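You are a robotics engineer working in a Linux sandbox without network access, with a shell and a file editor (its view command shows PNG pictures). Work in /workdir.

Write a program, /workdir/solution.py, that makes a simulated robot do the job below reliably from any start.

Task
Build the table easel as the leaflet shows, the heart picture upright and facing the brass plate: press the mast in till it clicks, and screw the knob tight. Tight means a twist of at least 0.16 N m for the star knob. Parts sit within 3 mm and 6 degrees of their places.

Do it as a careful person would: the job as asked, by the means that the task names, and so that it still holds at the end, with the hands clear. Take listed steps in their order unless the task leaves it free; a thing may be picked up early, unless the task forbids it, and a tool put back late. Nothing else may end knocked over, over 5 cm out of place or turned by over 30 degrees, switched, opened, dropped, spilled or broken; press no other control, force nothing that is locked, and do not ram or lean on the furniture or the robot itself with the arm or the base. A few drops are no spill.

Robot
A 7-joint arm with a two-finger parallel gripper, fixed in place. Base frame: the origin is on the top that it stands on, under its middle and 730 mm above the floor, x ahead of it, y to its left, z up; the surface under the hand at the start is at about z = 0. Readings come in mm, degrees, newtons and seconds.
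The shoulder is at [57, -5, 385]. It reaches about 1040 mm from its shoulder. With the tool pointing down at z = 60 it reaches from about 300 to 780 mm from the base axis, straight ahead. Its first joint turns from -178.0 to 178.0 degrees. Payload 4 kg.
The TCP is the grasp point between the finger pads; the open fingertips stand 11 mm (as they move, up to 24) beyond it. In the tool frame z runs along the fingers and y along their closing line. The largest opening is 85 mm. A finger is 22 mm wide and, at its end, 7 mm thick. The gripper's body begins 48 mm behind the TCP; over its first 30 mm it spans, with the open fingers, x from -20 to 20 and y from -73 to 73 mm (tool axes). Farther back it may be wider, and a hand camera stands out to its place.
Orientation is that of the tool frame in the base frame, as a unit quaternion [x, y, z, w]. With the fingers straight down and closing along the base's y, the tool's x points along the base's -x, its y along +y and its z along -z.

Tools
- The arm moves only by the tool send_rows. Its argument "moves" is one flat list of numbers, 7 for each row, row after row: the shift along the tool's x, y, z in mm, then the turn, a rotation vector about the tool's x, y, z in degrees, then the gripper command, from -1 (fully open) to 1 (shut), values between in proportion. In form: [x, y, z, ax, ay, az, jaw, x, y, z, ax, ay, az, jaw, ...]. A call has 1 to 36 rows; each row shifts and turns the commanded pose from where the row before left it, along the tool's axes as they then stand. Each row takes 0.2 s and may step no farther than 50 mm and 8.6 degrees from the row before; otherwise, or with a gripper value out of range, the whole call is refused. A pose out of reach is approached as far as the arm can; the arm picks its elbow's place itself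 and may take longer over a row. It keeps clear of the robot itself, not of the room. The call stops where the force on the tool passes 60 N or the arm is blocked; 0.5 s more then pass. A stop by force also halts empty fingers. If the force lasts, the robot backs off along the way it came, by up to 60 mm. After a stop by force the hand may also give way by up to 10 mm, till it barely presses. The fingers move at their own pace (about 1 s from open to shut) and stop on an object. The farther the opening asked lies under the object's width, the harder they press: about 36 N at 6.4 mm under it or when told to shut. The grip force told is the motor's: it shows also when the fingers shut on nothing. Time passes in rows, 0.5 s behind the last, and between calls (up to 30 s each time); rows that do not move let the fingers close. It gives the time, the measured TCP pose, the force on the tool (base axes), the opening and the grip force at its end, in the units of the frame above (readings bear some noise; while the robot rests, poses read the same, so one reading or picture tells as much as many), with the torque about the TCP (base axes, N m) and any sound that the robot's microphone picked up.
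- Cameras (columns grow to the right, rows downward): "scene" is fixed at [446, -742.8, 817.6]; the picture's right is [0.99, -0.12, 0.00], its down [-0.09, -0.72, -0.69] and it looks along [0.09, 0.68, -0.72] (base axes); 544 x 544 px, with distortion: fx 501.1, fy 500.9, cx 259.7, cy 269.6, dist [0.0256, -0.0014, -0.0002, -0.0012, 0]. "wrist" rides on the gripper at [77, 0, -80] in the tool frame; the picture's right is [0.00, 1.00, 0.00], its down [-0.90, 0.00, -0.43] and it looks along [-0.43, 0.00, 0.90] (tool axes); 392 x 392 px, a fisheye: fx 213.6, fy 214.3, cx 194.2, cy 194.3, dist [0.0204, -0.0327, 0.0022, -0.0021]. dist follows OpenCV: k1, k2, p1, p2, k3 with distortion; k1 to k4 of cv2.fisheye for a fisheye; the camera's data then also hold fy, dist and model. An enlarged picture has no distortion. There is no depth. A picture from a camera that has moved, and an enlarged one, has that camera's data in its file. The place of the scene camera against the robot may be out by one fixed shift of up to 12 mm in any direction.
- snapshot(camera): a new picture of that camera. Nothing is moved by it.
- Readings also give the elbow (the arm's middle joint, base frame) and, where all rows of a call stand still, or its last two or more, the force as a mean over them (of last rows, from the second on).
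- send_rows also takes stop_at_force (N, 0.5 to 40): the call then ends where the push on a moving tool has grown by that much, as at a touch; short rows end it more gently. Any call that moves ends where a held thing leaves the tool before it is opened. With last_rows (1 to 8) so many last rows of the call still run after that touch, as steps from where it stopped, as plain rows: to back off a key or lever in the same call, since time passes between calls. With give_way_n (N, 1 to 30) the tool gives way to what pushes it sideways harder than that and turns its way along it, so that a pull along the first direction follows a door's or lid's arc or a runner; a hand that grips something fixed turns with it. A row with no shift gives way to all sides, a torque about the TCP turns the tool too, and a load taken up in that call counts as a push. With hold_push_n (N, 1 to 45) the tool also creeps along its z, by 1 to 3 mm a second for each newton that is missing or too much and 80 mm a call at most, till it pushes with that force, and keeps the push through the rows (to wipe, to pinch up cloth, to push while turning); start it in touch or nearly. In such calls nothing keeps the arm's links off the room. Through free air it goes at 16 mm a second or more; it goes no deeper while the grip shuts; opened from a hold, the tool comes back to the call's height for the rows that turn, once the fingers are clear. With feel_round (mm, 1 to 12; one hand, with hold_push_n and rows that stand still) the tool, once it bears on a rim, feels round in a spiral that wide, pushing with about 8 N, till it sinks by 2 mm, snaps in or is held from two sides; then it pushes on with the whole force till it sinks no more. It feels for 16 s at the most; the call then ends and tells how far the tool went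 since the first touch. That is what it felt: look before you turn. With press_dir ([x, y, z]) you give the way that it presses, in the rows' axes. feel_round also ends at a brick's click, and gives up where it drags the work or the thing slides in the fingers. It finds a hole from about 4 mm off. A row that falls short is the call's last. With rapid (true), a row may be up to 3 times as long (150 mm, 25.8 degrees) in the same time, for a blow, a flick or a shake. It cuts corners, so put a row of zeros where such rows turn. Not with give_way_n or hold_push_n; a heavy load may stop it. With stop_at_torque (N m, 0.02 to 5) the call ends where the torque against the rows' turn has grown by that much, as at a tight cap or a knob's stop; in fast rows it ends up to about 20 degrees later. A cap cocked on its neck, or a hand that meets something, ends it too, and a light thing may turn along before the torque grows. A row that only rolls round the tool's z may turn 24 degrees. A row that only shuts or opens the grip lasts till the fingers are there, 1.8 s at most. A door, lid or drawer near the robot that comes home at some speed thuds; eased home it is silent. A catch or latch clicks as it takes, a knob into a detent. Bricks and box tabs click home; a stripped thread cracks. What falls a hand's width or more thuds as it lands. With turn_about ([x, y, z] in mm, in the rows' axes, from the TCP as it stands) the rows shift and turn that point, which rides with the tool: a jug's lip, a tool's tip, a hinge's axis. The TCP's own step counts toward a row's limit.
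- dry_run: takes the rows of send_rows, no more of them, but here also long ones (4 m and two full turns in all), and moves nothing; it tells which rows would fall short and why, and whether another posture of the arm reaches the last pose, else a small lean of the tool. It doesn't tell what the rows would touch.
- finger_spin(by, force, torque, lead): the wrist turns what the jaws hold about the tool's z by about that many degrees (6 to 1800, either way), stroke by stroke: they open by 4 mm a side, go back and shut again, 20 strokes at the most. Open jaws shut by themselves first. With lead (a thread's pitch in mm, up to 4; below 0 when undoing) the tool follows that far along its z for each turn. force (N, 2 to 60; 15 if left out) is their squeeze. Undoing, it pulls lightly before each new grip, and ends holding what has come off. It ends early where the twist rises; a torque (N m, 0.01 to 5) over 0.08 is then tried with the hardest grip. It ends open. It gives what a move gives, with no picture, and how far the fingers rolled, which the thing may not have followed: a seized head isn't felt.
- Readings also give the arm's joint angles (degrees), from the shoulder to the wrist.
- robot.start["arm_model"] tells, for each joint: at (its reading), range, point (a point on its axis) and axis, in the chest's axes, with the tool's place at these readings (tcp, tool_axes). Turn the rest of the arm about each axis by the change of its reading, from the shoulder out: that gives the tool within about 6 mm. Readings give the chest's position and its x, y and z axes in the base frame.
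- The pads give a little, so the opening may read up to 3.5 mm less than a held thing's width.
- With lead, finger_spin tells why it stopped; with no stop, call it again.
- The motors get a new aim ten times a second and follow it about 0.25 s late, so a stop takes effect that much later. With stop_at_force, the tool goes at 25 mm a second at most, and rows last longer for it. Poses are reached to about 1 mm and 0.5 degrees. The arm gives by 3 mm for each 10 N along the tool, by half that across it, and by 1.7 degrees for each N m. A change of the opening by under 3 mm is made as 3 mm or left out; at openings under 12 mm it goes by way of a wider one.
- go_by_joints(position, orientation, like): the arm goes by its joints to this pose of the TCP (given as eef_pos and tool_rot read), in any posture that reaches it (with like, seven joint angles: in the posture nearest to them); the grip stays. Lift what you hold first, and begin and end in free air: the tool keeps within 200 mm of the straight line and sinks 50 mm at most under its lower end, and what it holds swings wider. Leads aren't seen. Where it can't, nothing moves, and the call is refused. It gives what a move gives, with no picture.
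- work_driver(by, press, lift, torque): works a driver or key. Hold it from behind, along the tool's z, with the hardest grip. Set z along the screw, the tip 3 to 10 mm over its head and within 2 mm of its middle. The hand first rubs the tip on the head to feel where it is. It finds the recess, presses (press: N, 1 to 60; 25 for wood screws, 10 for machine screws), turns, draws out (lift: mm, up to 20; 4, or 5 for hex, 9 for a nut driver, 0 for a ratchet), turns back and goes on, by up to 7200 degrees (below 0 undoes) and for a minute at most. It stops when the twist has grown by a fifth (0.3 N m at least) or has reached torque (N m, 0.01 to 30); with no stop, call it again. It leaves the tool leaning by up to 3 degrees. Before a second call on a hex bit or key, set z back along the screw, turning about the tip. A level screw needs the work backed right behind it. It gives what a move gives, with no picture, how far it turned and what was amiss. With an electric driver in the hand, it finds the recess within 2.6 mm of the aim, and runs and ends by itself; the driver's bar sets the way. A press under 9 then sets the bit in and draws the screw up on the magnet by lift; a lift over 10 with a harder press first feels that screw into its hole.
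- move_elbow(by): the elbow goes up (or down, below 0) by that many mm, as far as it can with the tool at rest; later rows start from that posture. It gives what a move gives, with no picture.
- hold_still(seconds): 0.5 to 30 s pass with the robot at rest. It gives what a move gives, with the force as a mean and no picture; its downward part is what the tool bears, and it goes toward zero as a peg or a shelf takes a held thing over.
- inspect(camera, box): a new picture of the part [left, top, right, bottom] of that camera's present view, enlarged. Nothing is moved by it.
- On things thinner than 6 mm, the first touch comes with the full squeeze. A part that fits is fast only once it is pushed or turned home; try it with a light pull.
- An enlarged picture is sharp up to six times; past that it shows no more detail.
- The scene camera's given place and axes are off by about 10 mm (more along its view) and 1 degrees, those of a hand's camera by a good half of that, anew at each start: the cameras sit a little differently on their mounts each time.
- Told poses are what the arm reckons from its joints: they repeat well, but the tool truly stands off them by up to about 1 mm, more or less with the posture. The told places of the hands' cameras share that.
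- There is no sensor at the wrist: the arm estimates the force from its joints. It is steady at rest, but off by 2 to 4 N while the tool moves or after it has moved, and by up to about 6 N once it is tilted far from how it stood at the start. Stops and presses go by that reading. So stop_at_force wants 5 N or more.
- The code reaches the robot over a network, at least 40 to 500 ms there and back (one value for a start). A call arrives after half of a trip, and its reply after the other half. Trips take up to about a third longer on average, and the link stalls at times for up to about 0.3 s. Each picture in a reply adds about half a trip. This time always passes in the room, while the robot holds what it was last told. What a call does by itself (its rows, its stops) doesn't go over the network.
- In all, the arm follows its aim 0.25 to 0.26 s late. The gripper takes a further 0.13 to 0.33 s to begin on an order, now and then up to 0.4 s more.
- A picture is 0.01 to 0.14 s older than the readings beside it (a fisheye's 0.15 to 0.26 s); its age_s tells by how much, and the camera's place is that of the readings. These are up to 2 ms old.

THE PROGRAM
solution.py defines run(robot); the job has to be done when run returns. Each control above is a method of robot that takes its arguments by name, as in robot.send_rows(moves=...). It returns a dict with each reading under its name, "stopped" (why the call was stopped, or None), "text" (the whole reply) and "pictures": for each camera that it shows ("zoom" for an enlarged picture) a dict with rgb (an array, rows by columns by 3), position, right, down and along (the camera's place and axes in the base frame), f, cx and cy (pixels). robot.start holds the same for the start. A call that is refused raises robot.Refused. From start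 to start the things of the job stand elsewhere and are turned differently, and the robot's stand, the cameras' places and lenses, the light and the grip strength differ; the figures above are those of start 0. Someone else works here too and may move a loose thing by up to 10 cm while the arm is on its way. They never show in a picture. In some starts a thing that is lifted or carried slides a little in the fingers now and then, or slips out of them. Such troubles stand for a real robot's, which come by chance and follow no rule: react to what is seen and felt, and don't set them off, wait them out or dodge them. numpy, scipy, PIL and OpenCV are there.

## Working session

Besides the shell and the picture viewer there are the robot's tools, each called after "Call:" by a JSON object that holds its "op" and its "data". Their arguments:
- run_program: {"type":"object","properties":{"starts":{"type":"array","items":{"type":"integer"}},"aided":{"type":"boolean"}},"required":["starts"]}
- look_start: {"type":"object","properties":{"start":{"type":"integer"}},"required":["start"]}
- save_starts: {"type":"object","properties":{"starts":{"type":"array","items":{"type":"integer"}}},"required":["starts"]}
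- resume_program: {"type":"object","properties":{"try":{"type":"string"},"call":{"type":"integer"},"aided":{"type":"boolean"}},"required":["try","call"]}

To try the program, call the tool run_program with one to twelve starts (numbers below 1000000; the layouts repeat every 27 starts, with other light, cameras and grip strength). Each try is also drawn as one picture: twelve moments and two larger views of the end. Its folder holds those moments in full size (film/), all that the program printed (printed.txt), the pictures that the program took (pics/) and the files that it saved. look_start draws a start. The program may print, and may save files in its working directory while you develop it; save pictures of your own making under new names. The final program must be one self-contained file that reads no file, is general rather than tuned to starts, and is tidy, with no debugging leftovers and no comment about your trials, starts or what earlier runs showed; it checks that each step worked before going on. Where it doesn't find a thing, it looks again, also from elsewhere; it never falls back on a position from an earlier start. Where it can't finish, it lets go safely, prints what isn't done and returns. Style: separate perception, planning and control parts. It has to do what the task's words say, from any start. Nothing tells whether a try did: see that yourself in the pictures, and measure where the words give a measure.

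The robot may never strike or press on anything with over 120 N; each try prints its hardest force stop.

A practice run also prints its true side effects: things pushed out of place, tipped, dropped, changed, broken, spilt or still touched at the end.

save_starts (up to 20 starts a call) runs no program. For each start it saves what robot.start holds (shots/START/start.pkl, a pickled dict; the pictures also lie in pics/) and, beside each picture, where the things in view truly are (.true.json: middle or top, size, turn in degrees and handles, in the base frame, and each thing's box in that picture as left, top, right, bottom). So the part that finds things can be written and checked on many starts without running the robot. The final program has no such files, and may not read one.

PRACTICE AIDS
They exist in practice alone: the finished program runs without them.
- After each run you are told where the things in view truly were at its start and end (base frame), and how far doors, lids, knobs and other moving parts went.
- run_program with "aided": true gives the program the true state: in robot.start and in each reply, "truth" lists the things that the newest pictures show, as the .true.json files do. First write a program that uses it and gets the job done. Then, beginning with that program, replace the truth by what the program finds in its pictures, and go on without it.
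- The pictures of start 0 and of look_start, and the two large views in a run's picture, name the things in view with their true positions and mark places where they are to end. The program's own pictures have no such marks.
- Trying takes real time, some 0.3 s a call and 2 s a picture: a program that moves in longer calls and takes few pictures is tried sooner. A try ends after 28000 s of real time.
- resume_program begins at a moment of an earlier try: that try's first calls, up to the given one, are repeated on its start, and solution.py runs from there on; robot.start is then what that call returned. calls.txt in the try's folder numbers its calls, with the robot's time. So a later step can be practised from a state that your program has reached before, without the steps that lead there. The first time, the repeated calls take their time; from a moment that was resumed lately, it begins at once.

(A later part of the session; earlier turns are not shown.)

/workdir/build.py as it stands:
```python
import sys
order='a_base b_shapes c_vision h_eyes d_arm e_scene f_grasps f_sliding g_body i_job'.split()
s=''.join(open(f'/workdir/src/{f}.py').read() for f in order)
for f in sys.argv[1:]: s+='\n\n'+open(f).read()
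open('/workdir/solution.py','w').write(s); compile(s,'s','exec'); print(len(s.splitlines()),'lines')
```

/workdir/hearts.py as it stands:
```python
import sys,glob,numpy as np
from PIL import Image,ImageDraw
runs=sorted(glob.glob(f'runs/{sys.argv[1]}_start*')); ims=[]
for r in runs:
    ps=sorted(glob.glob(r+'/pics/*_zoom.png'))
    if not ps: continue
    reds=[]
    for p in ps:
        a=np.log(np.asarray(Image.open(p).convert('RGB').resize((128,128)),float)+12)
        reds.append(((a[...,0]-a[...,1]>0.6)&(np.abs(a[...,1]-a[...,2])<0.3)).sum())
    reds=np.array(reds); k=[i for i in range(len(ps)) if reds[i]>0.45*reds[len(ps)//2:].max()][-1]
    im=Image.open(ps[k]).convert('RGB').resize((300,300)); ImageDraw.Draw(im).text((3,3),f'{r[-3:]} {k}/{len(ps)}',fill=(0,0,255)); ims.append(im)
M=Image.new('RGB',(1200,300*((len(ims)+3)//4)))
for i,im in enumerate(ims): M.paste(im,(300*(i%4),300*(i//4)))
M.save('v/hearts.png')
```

```bash
cd /workdir && ls && cat lg.sh && ls runs 2>/dev/null | tail -5
```

```text
D.pkl
D2.pkl
D3.pkl
boards.py
build.py
cal.py
dev_cfg.py
dev_drop.py
dev_exp.py
dev_log.py
dev_motion.py
dev_noscrew.py
dev_phys.py
dev_resume.py
dev_survey.py
dev_t.py
dev_track.py
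dims.py
dims2.py
dims3.py
e1.py
e2.py
ed.py
explore_common.py
fake.py
fix1.py
hand_view.py
hearts.py
lay.py
lg.sh
lib.py
m207.py
mont.py
n36.txt
new44.json
o1.txt
o36.txt
old44.json
pics
reg.py
runs
shots
solution.py
solution_037.py
solution_dev017.py
src
src_021
src_030
src_032
src_035
src_036
src_036b
src_037
src_040
start0
strip.py
sv.py
t.py
t10.py
t11.py
t12.py
t13.py
t13.sh
t14.py
t15.py
t16.py
t17.py
t18.py
t19.py
t2.py
t20.py
t21.py
t22.py
t23.py
t24.py
t25.py
t26.py
t27.py
t28.py
t29.py
t3.py
t30.py
t31.py
t32.py
t33.py
t34.py
t35.py
t36.py
t37.py
t38.py
t39.py
t4.py
t40.py
t41.py
t42.py
t43.py
t44.py
t45.py
t5.py
t6.py
t7.py
t8.py
t9.py
tidy1.py
tidy2.py
unused.py
v
#!/bin/bash
# lg.sh RUN_START [from-pattern]
sed -n "/${2:-.}/,\$p" /workdir/runs/$1/log.txt | sed 's/  */ /g; s/\[ /[/g; s/ \]/]/g' | cut -c1-${W:-150}
040_start122
040_start123
040_start124
040_start130
040_start134
```

```bash
cd /workdir && ./lg.sh 040_start130 | head -90; cat runs/040_start130/printed.txt | head -30
```

```text
 9 swing [427. -130. 507.] [-25. 3. -6. 86. 0. 81. 0.] dq 6.0 
 14 swing [424. 136. 507.] [18. 2. -2. 86. 0. 81. 0.] dq 2.0 
 15 leaflet [[369.0, -313.0, 133.0, 135.0]] 135.3830123748608
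 15 search leaflet n=8 v7 0.52 [335.6 -354. 88.9] 7s
 15 search foot n=8 v7 0.39 [507.7 -81.2 18.1] err [2.7 -2.2 -7.9] yaw 0.0 tilt 1.3/0 6s
 32 swing [546. -69. 402.] [-8. 26. 0. 74. -0. 80. 28.] dq 0.0 
 33 search foot n=1 v8 0.28 [506.9 -79.4 19.2] err [1.9 -0.4 -6.8] yaw 0.2 tilt 0.5/0 1s
 42 swing [520. -83. 190.] [-27. 39. -25. 99. 22. 47. 151.] dq 0.0 
 43 search foot n=1 v9 0.33 [502.7 -78.9 17.4] err [-2.3 0.1 -8.6] yaw 0.1 tilt 0.2/0 1s
 47 swing [523. -186. 230.] [-34. 49. 0. 72. -20. 80. 141.] dq 0.0 
 48 search foot n=1 v10 0.34 [504. -73.3 19.6] err [-1. 5.7 -6.4] yaw -0.0 tilt 0.6/0 1s
 54 swing [490. -46. 188.] [3. 31. -0. 115. 28. 31. 93.] dq 0.0 
 55 search foot n=1 v11 0.32 [504.6 -79.3 17.] err [-0.4 -0.3 -9.] yaw 0.1 tilt 0.2/0 1s
 55 mount [2.2 6.5 -6.6 0.2 -0.4 0.1] misfit 1.3 err [-0.1 -0.1 0.] yaw -0.1 tilt 0.0/0
 55 search mat n=8 v11 0.54 [267.7 177.3 4.9] 5s
 55 search mat n=8 v11 0.49 [694.1 -275.1 5.1] 6s
 55 search picture n=8 v11 0.55 [350.3 179.2 68.] err [0.3 0.2 -0.] yaw 1.2 tilt 0.1/0 4s
 55 search mast n=8 v11 0.46 [724.1 -200.1 95.6] err [-0.9 -0.1 0.6] yaw 0.4 tilt 0.1/0 2s
 55 search ledge n=8 v11 0.47 [867.4 -293.3 10.5] err [3.4 -2.3 -5.5] yaw 0.3 tilt 15.8/17 2s
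 55 search top holder n=8 v11 0.45 [282.8 130.5 20.3] err [-3.2 -0.5 2.3] yaw -0.3 tilt 10.3/0 1s
 55 search star knob n=8 v11 0.59 [609.8 -209.3 19.6] err [-0.2 -1.3 -0.4] yaw 0.7 tilt 0.0/0 2s
 55 GRASP mast [0. 0. 132.] lean 0 w14 +32
 86 swing [724. -200. 242.] [-18. 64. -2. 29. 2. 87. 154.] dq 2.0 
 88 search mast n=1 v12 0.50 [724.4 -199.6 95.3] err [-0.6 0.4 0.3] yaw -0.3 tilt 0.0/0 1s
 88 way [247. 170.] 
 97 grip 14.1 27.1 [0.3, 1.0, 0.9] 
 101 in hand v13 [0.3 -0.5 -0.1 -0.1 -0.2 0.] 0.33 err [-0.4 -0.4 1.1] yaw -0.2 tilt 0.3/0
 101 DEST [502.8 -99. 30.] True
 101 low 57 z 165 q [29. 50. 71. 102. -50. 68. -128.] 3s
 118 arrived dq [1. 1. 2. 0. -2. 1. 1.]
 119 in hand v14 [0. -0.1 -0. 0. -0. -0.] 0.39 err [-0.1 -0.8 0.3] yaw 0.2 tilt 0.3/0
 119 easel v15 0.30 err [0.2 -0.1 0.3] yaw -0.1 tilt 0.0/0
 119 DEST [503.1 -99. 30.3] True
 123 line 3 8.0 off [-0.5 1. 0.2] 0.5 F [1.9 1.6 0.9] 
 131 helix off [-0.3 0.1 -0.1] F [1.7 0.7 2.] 
 132 in hand v16 [-0. -0. 0. 0.1 -0.1 -0.] 0.39 err [-0.3 0.1 1.1] yaw -0.3 tilt 0.1/0
 135 line 24 6.0 off [-0.1 -0.1 9.2] 0.3 F [1.9 0.8 2.7] STOP 
 137 line 10 22.0 off [0.7 -0.8 8.6] 0.1 F [-2. 2.3 19.2] snap
 142 easel v17 0.30 err [0.4 -0.1 0.5] yaw -0.2 tilt 0.0/0
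 142 sits v18 True [-2.2 -0.1 -0.5 -0.1 0.8 -0.3] 0.46 err [1.2 -0.2 -0.] yaw -0.5 tilt 0.8/0
 142 PRINT The mast is in place.
 142 GRASP ledge [30. -0. 16.] lean 59 w52.8 +32
 168 swing [811. -306. 118.] [-39. 78. 2. 50. -79. 54. 116.] dq 2.0 
 172 search ledge n=1 v19 0.45 [864. -290.6 16.9] err [0. 0.4 0.9] yaw -0.0 tilt 16.3/17 1s
 172 way [935. -74. 490. 385.] 
 172 GRASP ledge [-0. 0. 16.] lean 51 w52.8 +24
 186 swing [797. -323. 84.] [-40. 80. -2. 46. -64. 50. 106.] dq 2.0 
 188 search ledge n=1 v20 0.47 [863.8 -290.4 16.8] err [-0.2 0.6 0.8] yaw 0.1 tilt 16.4/17 1s
 188 way [976. -48. 538. 418.] 
 198 grip 55.7 26.5 [-1.7, -1.3, 8.3] 
 201 in hand v21 [0. -0. 0. 0. 0. -0.] 0.06 err [-5.1 -4.1 1.3] yaw -7.7 tilt 4.9/8
 204 line 31 14.0 off [2.9 -1.8 8.7] 0.7 F [-3.8 -0.4 11.3] 
 208 PRINT The ledge: it didn't come away as it should.
 208 GRASP ledge [0. 0. 16.] lean 56 w52.8 +24
 221 search ledge n=1 v22 0.45 [872.6 -289.4 15.9] err [-0.4 0.6 -0.1] yaw 0.0 tilt 9.0/9 1s
 221 way [960. -67. 565. 425.] 
 221 GRASP ledge [-0. 0. 14.] lean 42 w52.8 +24
 232 swing [811. -309. 93.] [-35. 74. -1. 50. -53. 40. 89.] dq 2.0 
 234 search ledge n=1 v23 0.48 [873.4 -289. 14.9] err [0.4 1. -1.1] yaw 0.2 tilt 7.9/9 1s
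 234 way [1047. -160. 514. 377.] 
 244 grip 53.2 27.4 [-1.5, 0.4, 6.4] 
 247 in hand v24 [2.3 -0.5 -1.5 0. -2.1 -0.] 0.38 err [-0.4 0.2 0.8] yaw -1.0 tilt 5.0/5
 247 DEST [475. 125. 1.4] False
 247 low none 8s
 285 swing [625. -44. 679.] [-29. 0. -3. 100. -80. 43. -37.] dq 1.0 
 285 REFUSED go_by_joints it found no way there; nothing moved
 291 swing [624. -8. 329.] [-26. 30. -1. 116. -93. 47. -102.] dq 1.0 
 291 REFUSED go_by_joints it found no way there; nothing moved
 294 swing [554. 36. 189.] [-24. 44. 0. 124. -99. 50. -134.] dq 0.0 
 297 swing [451. 84. 86.] [-22. 59. 1. 132. -107. 52. -165.] dq 1.0 
 299 in hand v25 [-0. -0. 0. -0. -0. 0.] 0.41 err [-0.3 0.3 0.7] yaw -1.0 tilt 0.2/2
 299 DEST [475. 125. 1.4] False
 311 line 9 5.0 off [0. -0.2 0.3] 0.2 F [-2.4 -2. 1.3] 
 314 GRASP ledge [50. 0. 12.] lean 15 w52.8 +32
 336 swing [527. 214. 213.] [28. 47. -2. 73. 9. 73. 27.] dq 1.0 
 340 search ledge n=1 v26 0.53 [474.7 124.9 9.2] err [-0.3 0.9 0.2] yaw -0.5 tilt 0.1/0 1s
 340 way [999. -97. 474. 273.] 
 349 grip 53.2 27.6 [2.0, 1.5, 2.4] 
 352 in hand v27 [-0.2 -0.4 0.1 -0. -0.1 -0.1] 0.52 err [-0.6 0.2 0.1] yaw -0.5 tilt 0.2/0
 352 DEST [506.3 -88.7 52.] True
 352 low 33 z 109 q [28. 22. 54. 126. 136. -32. 51.] 3s
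 364 arrived dq [2. 0. 3. 0. -2. -1. 2.]
 366 in hand v28 [0.9 -0.1 4.1 0. 4.2 0.] 0.50 err [0.4 -0.8 0.4] yaw -0.7 tilt 3.1/3
 366 easel v29 0.39 err [0.6 -0.3 -0.1] yaw -0.2 tilt 0.1/0 mast [-0. 0.1 0. 0. 0. -0.]
 366 DEST [525. 75. 0.] False
 366 low 21 z 259 q [40. 55. 37. 132. 49. -30. 109.] 1s
 381 arrived dq [-45. -2. -62. -1. 83. 61. -68.]
 383 in hand v30 [0.1 0. 0. -0. -0. -0.] 0.54 err [0.2 -0.7 0.6] yaw 0.3 tilt 0.1/0
 383 DEST [525. 75. 0.] False
 393 line 8 5.0 off [0.8 -0.3 0.6] 0.3 F [0.9 0.6 5.5] 
208s The ledge: it didn't come away as it should.
425s The ledge: it slipped out of the fingers.
603s The top holder: it slipped out of the fingers.
```

```bash
cd /workdir && export OMP_NUM_THREADS=1 OPENBLAS_NUM_THREADS=1 && python3 build.py && python3 unused.py; wc -l solution.py; diff -rq src src_040; ls src
```

```text
2386 lines
unused def __getitem__ 1568
2386 solution.py
a_base.py
b_shapes.py
c_vision.py
d_arm.py
e_scene.py
f_grasps.py
f_sliding.py
g_body.py
h_eyes.py
i_job.py
```

Call:
{"op": "run_program", "data": {"starts": [212,213,214,215,216,217,218,219,220,221,222,223]}}

```text
start 212: the program ran to its end; ended at 643 s after 182 calls; force stops 0; side effects: none; picture: runs/041_start212/film.png
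truly, at the start (base frame, mm): easel foot middle [456.0, 22.0, 26.0], turned 130.0 degrees; easel ledge middle [314.0, -67.0, 18.0], turned -107.0 degrees; heart picture middle [714.0, 80.0, 68.0], turned 39.0 degrees; top holder middle [607.0, 144.0, 18.0], turned -70.0 degrees; easel mast middle [372.0, -250.0, 95.0], turned 39.0 degrees; star knob middle [205.0, -246.0, 20.0], turned -164.0 degrees; picture board middle [679.0, 154.0, 15.0], turned 39.0 degrees; easel leaflet middle [285.0, 224.0, 133.0], turned 38.0 degrees
truly, at the end (base frame, mm): easel foot middle [456.0, 22.0, 26.0], turned 130.0 degrees; easel ledge middle [449.0, 17.0, 61.0], turned 130.0 degrees; heart picture middle [457.0, 25.0, 123.0], turned 130.0 degrees; top holder middle [448.0, 16.0, 184.0], turned 130.0 degrees; easel mast middle [441.0, 9.0, 116.0], turned -50.0 degrees; star knob middle [441.0, 9.0, 204.0], turned -169.0 degrees; easel leaflet middle [285.0, 224.0, 133.0], turned 38.0 degrees; mast board middle [302.0, -210.0, 17.0], turned 39.0 degrees; picture board middle [679.0, 154.0, 15.0], turned 39.0 degrees
The mast is in place.
The ledge is in place.
The picture is in place.
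The top holder is in place.
The star knob is in place.

start 213: the program ran to its end; ended at 693 s after 225 calls; force stops 0; side effects: none; picture: runs/041_start213/film.png
truly, at the start (base frame, mm): easel foot middle [527.0, -15.0, 26.0], turned -166.0 degrees; easel ledge middle [708.0, -251.0, 18.0], turned -59.0 degrees; heart picture middle [381.0, 299.0, 68.0], turned 140.0 degrees; top holder middle [380.0, 147.0, 18.0], turned 160.0 degrees; easel mast middle [751.0, -163.0, 95.0], turned 130.0 degrees; star knob middle [844.0, -229.0, 20.0], turned -71.0 degrees; easel leaflet middle [274.0, -219.0, 133.0], turned 127.0 degrees; mast board middle [713.0, -234.0, 17.0], turned 130.0 degrees
truly, at the end (base frame, mm): easel foot middle [527.0, -15.0, 26.0], turned -166.0 degrees; easel ledge middle [529.0, -24.0, 61.0], turned -166.0 degrees; heart picture middle [526.0, -13.0, 123.0], turned -166.0 degrees; top holder middle [529.0, -24.0, 184.0], turned -166.0 degrees; easel mast middle [531.0, -35.0, 116.0], turned -166.0 degrees; star knob middle [531.0, -35.0, 204.0], turned -104.0 degrees; easel leaflet middle [274.0, -219.0, 133.0], turned 127.0 degrees; mast board middle [713.0, -234.0, 17.0], turned 130.0 degrees
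The mast is in place.
The ledge is in place.
The picture is in place.
The top holder is in place.
The star knob: it didn't go home.
The star knob: it didn't go home.
The star knob: it didn't go home.
The star knob is in place.

start 214: the program ran to its end; ended at 637 s after 197 calls; force stops 0; side effects: none; picture: runs/041_start214/film.png
truly, at the start (base frame, mm): easel foot middle [521.0, -38.0, 26.0], turned 54.0 degrees; easel ledge middle [322.0, -169.0, 18.0], turned 82.0 degrees; heart picture middle [727.0, 144.0, 68.0], turned 58.0 degrees; top holder middle [698.0, 29.0, 15.0], turned -26.0 degrees; easel mast middle [354.0, -276.0, 95.0], turned 43.0 degrees; star knob middle [482.0, -193.0, 11.0], turned -13.0 degrees; easel leaflet middle [306.0, 255.0, 133.0], turned 49.0 degrees; picture board middle [670.0, 203.0, 15.0], turned 58.0 degrees
truly, at the end (base frame, mm): easel foot middle [521.0, -38.0, 26.0], turned 54.0 degrees; easel ledge middle [514.0, -32.0, 61.0], turned 54.0 degrees; heart picture middle [523.0, -39.0, 123.0], turned 54.0 degrees; top holder middle [513.0, -32.0, 184.0], turned 54.0 degrees; easel mast middle [505.0, -26.0, 116.0], turned 54.0 degrees; star knob middle [505.0, -26.0, 204.0], turned -4.0 degrees; easel leaflet middle [306.0, 255.0, 133.0], turned 49.0 degrees; picture board middle [670.0, 203.0, 15.0], turned 58.0 degrees; mast board middle [280.0, -242.0, 17.0], turned 43.0 degrees
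The mast is in place.
The ledge: it slipped out of the fingers.
The ledge is in place.
The picture is in place.
The top holder is in place.
The star knob is in place.

start 215: the program ran to its end; ended at 570 s after 184 calls; force stops 0; side effects: none; picture: runs/041_start215/film.png
truly, at the start (base frame, mm): easel foot middle [610.0, 24.0, 26.0], turned 98.0 degrees; easel ledge middle [376.0, -181.0, 18.0], turned 133.0 degrees; heart picture middle [793.0, 178.0, 68.0], turned 39.0 degrees; top holder middle [708.0, 265.0, 18.0], turned -125.0 degrees; easel mast middle [441.0, -152.0, 95.0], turned 52.0 degrees; star knob middle [336.0, 1.0, 20.0], turned 172.0 degrees; easel leaflet middle [468.0, 352.0, 133.0], turned 36.0 degrees
truly, at the end (base frame, mm): easel foot middle [610.0, 24.0, 26.0], turned 98.0 degrees; easel ledge middle [600.0, 23.0, 61.0], turned 99.0 degrees; heart picture middle [612.0, 24.0, 123.0], turned 99.0 degrees; top holder middle [600.0, 23.0, 184.0], turned 98.0 degrees; easel mast middle [590.0, 21.0, 116.0], turned 98.0 degrees; star knob middle [590.0, 21.0, 204.0], turned 160.0 degrees; mast board middle [363.0, -129.0, 17.0], turned 52.0 degrees; easel leaflet middle [468.0, 352.0, 133.0], turned 36.0 degrees; picture board middle [758.0, 253.0, 15.0], turned 39.0 degrees
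The mast is in place.
The ledge is in place.
The picture is in place.
The top holder is in place.
The star knob is in place.

start 216: the program ran to its end; ended at 604 s after 183 calls; force stops 0; side effects: none; picture: runs/041_start216/film.png
truly, at the start (base frame, mm): easel foot middle [472.0, -79.0, 26.0], turned -122.0 degrees; easel ledge middle [200.0, -223.0, 18.0], turned -166.0 degrees; heart picture middle [749.0, 106.0, 68.0], turned 40.0 degrees; top holder middle [624.0, 92.0, 18.0], turned 37.0 degrees; easel mast middle [333.0, -258.0, 95.0], turned 55.0 degrees; star knob middle [296.0, -329.0, 20.0], turned 1.0 degrees; easel leaflet middle [360.0, 219.0, 133.0], turned 45.0 degrees; picture board middle [712.0, 180.0, 15.0], turned 40.0 degrees
truly, at the end (base frame, mm): easel foot middle [472.0, -79.0, 26.0], turned -122.0 degrees; easel ledge middle [480.0, -84.0, 61.0], turned -121.0 degrees; heart picture middle [470.0, -77.0, 123.0], turned -121.0 degrees; top holder middle [480.0, -84.0, 184.0], turned -121.0 degrees; easel mast middle [489.0, -89.0, 116.0], turned 58.0 degrees; star knob middle [489.0, -89.0, 204.0], turned 2.0 degrees; easel leaflet middle [360.0, 219.0, 133.0], turned 45.0 degrees; mast board middle [254.0, -240.0, 17.0], turned 55.0 degrees
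The mast is in place.
The ledge is in place.
The picture is in place.
The top holder is in place.
The star knob is in place.

start 217: the program ran to its end; ended at 667 s after 195 calls; force stops 0; side effects: none; picture: runs/041_start217/film.png
truly, at the start (base frame, mm): easel foot middle [545.0, 129.0, 26.0], turned 71.0 degrees; easel ledge middle [403.0, -26.0, 18.0], turned -165.0 degrees; heart picture middle [804.0, 205.0, 68.0], turned 43.0 degrees; top holder middle [666.0, 300.0, 18.0], turned 66.0 degrees; easel mast middle [437.0, -130.0, 95.0], turned 57.0 degrees; star knob middle [383.0, -231.0, 20.0], turned -169.0 degrees; mast board middle [358.0, -114.0, 17.0], turned 57.0 degrees
truly, at the end (base frame, mm): easel foot middle [545.0, 129.0, 26.0], turned 71.0 degrees; easel ledge middle [537.0, 132.0, 61.0], turned 70.0 degrees; heart picture middle [548.0, 128.0, 123.0], turned 70.0 degrees; top holder middle [536.0, 132.0, 184.0], turned 71.0 degrees; star knob middle [526.0, 135.0, 204.0], turned -166.0 degrees; easel leaflet middle [351.0, 283.0, 133.0], turned 36.0 degrees; picture board middle [764.0, 277.0, 15.0], turned 43.0 degrees; mast board middle [358.0, -114.0, 17.0], turned 57.0 degrees
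The mast is in place.
The ledge is in place.
The picture is in place.
The top holder: the fingers didn't shut on it.
The top holder is in place.
The star knob is in place.

start 218: the program ran to its end; ended at 572 s after 175 calls; force stops 0; side effects: none; picture: runs/041_start218/film.png
truly, at the start (base frame, mm): easel foot middle [515.0, -12.0, 26.0], turned -83.0 degrees; easel ledge middle [339.0, -138.0, 18.0], turned -54.0 degrees; heart picture middle [748.0, 192.0, 68.0], turned 71.0 degrees; top holder middle [542.0, 235.0, 16.0], turned 21.0 degrees; easel mast middle [328.0, -253.0, 95.0], turned 33.0 degrees; star knob middle [235.0, -224.0, 20.0], turned -70.0 degrees; picture board middle [678.0, 237.0, 15.0], turned 71.0 degrees; mast board middle [262.0, -207.0, 17.0], turned 33.0 degrees
truly, at the end (base frame, mm): easel foot middle [515.0, -12.0, 26.0], turned -83.0 degrees; easel ledge middle [525.0, -11.0, 61.0], turned -83.0 degrees; heart picture middle [513.0, -12.0, 123.0], turned -83.0 degrees; top holder middle [524.0, -10.0, 184.0], turned -83.0 degrees; easel mast middle [535.0, -9.0, 116.0], turned 97.0 degrees; star knob middle [535.0, -9.0, 204.0], turned -79.0 degrees; picture board middle [678.0, 237.0, 15.0], turned 71.0 degrees
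The mast is in place.
The ledge is in place.
The picture is in place.
The top holder is in place.
The star knob is in place.

start 219: the program ran to its end; ended at 731 s after 202 calls; force stops 0; side effects: none; picture: runs/041_start219/film.png
truly, at the start (base frame, mm): easel foot middle [457.0, 408.0, 26.0], turned 3.0 degrees; easel ledge middle [680.0, 267.0, 18.0], turned 14.0 degrees; heart picture middle [204.0, 399.0, 68.0], turned -178.0 degrees; top holder middle [178.0, 324.0, 18.0], turned 134.0 degrees; easel mast middle [723.0, 421.0, 95.0], turned -171.0 degrees; star knob middle [683.0, 358.0, 20.0], turned -3.0 degrees; easel leaflet middle [503.0, 51.0, 133.0], turned -175.0 degrees
truly, at the end (base frame, mm): easel foot middle [457.0, 408.0, 26.0], turned 4.0 degrees; easel ledge middle [456.0, 417.0, 61.0], turned 3.0 degrees; heart picture middle [457.0, 405.0, 123.0], turned 3.0 degrees; top holder middle [456.0, 417.0, 184.0], turned 4.0 degrees; easel mast middle [456.0, 428.0, 116.0], turned -176.0 degrees; star knob middle [456.0, 428.0, 204.0], turned 3.0 degrees; picture board middle [187.0, 318.0, 15.0], turned -178.0 degrees; easel leaflet middle [503.0, 51.0, 133.0], turned -175.0 degrees; mast board middle [764.0, 351.0, 17.0], turned -171.0 degrees
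The mast is in place.
The ledge is in place.
The picture is in place.
The top holder: it slipped out of the fingers.
The top holder is in place.
The star knob is in place.

start 220: the program ran to its end; ended at 614 s after 197 calls; force stops 0; side effects: none; picture: runs/041_start220/film.png
truly, at the start (base frame, mm): easel foot middle [499.0, -12.0, 26.0], turned -161.0 degrees; easel ledge middle [190.0, -245.0, 18.0], turned -109.0 degrees; heart picture middle [717.0, 112.0, 68.0], turned 35.0 degrees; top holder middle [711.0, 202.0, 18.0], turned 9.0 degrees; easel mast middle [329.0, -226.0, 95.0], turned 61.0 degrees; star knob middle [193.0, -96.0, 20.0], turned 15.0 degrees; easel leaflet middle [324.0, 287.0, 133.0], turned 28.0 degrees; picture board middle [688.0, 189.0, 15.0], turned 35.0 degrees
truly, at the end (base frame, mm): easel foot middle [499.0, -12.0, 26.0], turned -161.0 degrees; easel ledge middle [501.0, -22.0, 61.0], turned -161.0 degrees; heart picture middle [498.0, -10.0, 123.0], turned -162.0 degrees; top holder middle [501.0, -21.0, 184.0], turned -161.0 degrees; easel mast middle [505.0, -31.0, 116.0], turned 19.0 degrees; star knob middle [505.0, -31.0, 204.0], turned -40.0 degrees; picture board middle [688.0, 189.0, 15.0], turned 35.0 degrees; easel leaflet middle [324.0, 287.0, 133.0], turned 28.0 degrees; mast board middle [249.0, -216.0, 17.0], turned 61.0 degrees
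The mast is in place.
The ledge is in place.
The picture is in place.
The top holder is in place.
The star knob: it didn't go home.
The star knob is in place.

start 221: the program ran to its end; ended at 688 s after 191 calls; force stops 0; side effects: none; picture: runs/041_start221/film.png
truly, at the start (base frame, mm): easel foot middle [586.0, 77.0, 26.0], turned 162.0 degrees; easel ledge middle [372.0, -251.0, 17.0], turned -36.0 degrees; heart picture middle [863.0, 217.0, 68.0], turned 35.0 degrees; top holder middle [687.0, 299.0, 18.0], turned 11.0 degrees; easel mast middle [492.0, -140.0, 95.0], turned 53.0 degrees; star knob middle [544.0, -142.0, 20.0], turned -168.0 degrees; easel leaflet middle [392.0, 254.0, 133.0], turned 39.0 degrees
truly, at the end (base frame, mm): easel foot middle [586.0, 76.0, 26.0], turned 162.0 degrees; easel ledge middle [583.0, 67.0, 61.0], turned 162.0 degrees; heart picture middle [586.0, 78.0, 123.0], turned 162.0 degrees; top holder middle [582.0, 67.0, 184.0], turned 162.0 degrees; easel mast middle [579.0, 57.0, 116.0], turned -18.0 degrees; star knob middle [579.0, 57.0, 204.0], turned 164.0 degrees; easel leaflet middle [392.0, 254.0, 133.0], turned 39.0 degrees; mast board middle [414.0, -119.0, 17.0], turned 53.0 degrees
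The mast is in place.
The ledge is in place.
The picture is in place.
The top holder is in place.
The star knob is in place.

start 222: the program ran to its end; ended at 635 s after 189 calls; force stops 0; side effects: none; picture: runs/041_start222/film.png
truly, at the start (base frame, mm): easel foot middle [560.0, 8.0, 26.0], turned -97.0 degrees; easel ledge middle [275.0, -209.0, 18.0], turned 17.0 degrees; heart picture middle [797.0, 187.0, 68.0], turned 56.0 degrees; top holder middle [711.0, 208.0, 18.0], turned 28.0 degrees; easel mast middle [413.0, -187.0, 95.0], turned 75.0 degrees; star knob middle [324.0, -322.0, 20.0], turned 77.0 degrees; easel leaflet middle [312.0, 271.0, 133.0], turned 60.0 degrees; picture board middle [742.0, 248.0, 15.0], turned 56.0 degrees
truly, at the end (base frame, mm): easel foot middle [560.0, 8.0, 26.0], turned -97.0 degrees; easel ledge middle [570.0, 7.0, 61.0], turned -97.0 degrees; heart picture middle [558.0, 9.0, 123.0], turned -97.0 degrees; top holder middle [570.0, 6.0, 184.0], turned -97.0 degrees; easel mast middle [580.0, 5.0, 116.0], turned 83.0 degrees; star knob middle [580.0, 5.0, 204.0], turned 85.0 degrees; picture board middle [742.0, 248.0, 15.0], turned 56.0 degrees; easel leaflet middle [312.0, 271.0, 133.0], turned 60.0 degrees; mast board middle [333.0, -197.0, 17.0], turned 75.0 degrees
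The mast is in place.
The ledge is in place.
The picture is in place.
The top holder is in place.
The star knob is in place.

start 223: the program ran to its end; ended at 654 s after 192 calls; force stops 0; side effects: none; picture: runs/041_start223/film.png
truly, at the start (base frame, mm): easel foot middle [501.0, 33.0, 26.0], turned 138.0 degrees; easel ledge middle [283.0, -62.0, 18.0], turned 42.0 degrees; heart picture middle [782.0, 136.0, 68.0], turned 40.0 degrees; top holder middle [661.0, 287.0, 18.0], turned -137.0 degrees; easel mast middle [375.0, -210.0, 95.0], turned 38.0 degrees; star knob middle [461.0, -214.0, 11.0], turned 7.0 degrees; easel leaflet middle [311.0, 234.0, 133.0], turned 38.0 degrees; picture board middle [747.0, 210.0, 15.0], turned 40.0 degrees
truly, at the end (base frame, mm): easel foot middle [501.0, 33.0, 26.0], turned 138.0 degrees; easel ledge middle [495.0, 25.0, 61.0], turned 138.0 degrees; heart picture middle [504.0, 34.0, 123.0], turned 138.0 degrees; top holder middle [495.0, 26.0, 184.0], turned 138.0 degrees; easel mast middle [488.0, 18.0, 116.0], turned -42.0 degrees; star knob middle [488.0, 18.0, 204.0], turned 19.0 degrees; easel leaflet middle [311.0, 234.0, 133.0], turned 38.0 degrees; mast board middle [306.0, -169.0, 17.0], turned 38.0 degrees; picture board middle [747.0, 210.0, 15.0], turned 40.0 degrees
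The mast is in place.
The ledge: it slipped out of the fingers.
The ledge is in place.
The picture is in place.
The top holder is in place.
The star knob is in place.
```

```bash
cd /workdir && cp solution.py solution_041.py && python3 hearts.py 041 && ls runs/041_start213 && tail -75 runs/041_start213/calls.txt | cut -c1-220
```

```text
calls.txt
film
film.png
pics
printed.txt
solution.py
150 397.0 s hold_still
151 397.2 s inspect
152 398.3 s inspect
153 401.4 s send_rows
154 402.6 s send_rows
155 404.9 s send_rows
156 406.3 s send_rows
157 407.4 s send_rows
158 409.7 s send_rows
159 410.8 s send_rows
160 412.0 s hold_still
161 412.2 s inspect
162 413.2 s inspect
163 415.7 s send_rows
164 416.8 s send_rows
165 419.1 s send_rows
166 420.4 s send_rows
167 421.5 s send_rows
168 423.8 s send_rows
169 424.8 s send_rows
170 426.0 s hold_still
171 426.2 s inspect
172 427.2 s inspect
173 429.6 s send_rows
174 430.8 s send_rows
175 433.2 s send_rows
176 434.5 s send_rows
177 435.6 s send_rows
178 437.9 s send_rows
179 445.3 s send_rows
180 446.5 s hold_still
181 446.8 s inspect
182 451.7 s send_rows
183 453.5 s send_rows
184 455.0 s send_rows
185 456.7 s send_rows
186 464.1 s go_by_joints
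187 465.4 s send_rows
188 466.6 s hold_still
189 466.8 s inspect
190 468.3 s send_rows
191 469.2 s send_rows
192 473.3 s send_rows
193 475.0 s send_rows
194 476.9 s send_rows
195 478.1 s hold_still
196 478.3 s inspect
197 485.6 s send_rows
198 486.9 s hold_still
199 487.1 s inspect
200 488.0 s inspect
201 490.4 s send_rows
202 491.7 s send_rows
203 494.0 s send_rows
204 495.3 s send_rows
205 496.4 s send_rows
206 497.9 s send_rows
207 499.6 s send_rows
208 500.9 s hold_still
209 501.1 s inspect
210 502.5 s inspect
211 504.5 s send_rows
212 505.8 s send_rows
213 506.7 s send_rows
214 510.8 s send_rows
215 512.5 s send_rows
216 577.6 s finger_spin
217 643.3 s finger_spin
218 685.2 s finger_spin
219 686.7 s send_rows
220 688.4 s send_rows
221 689.6 s hold_still
222 689.9 s inspect
223 691.2 s inspect
224 693.0 s send_rows
```

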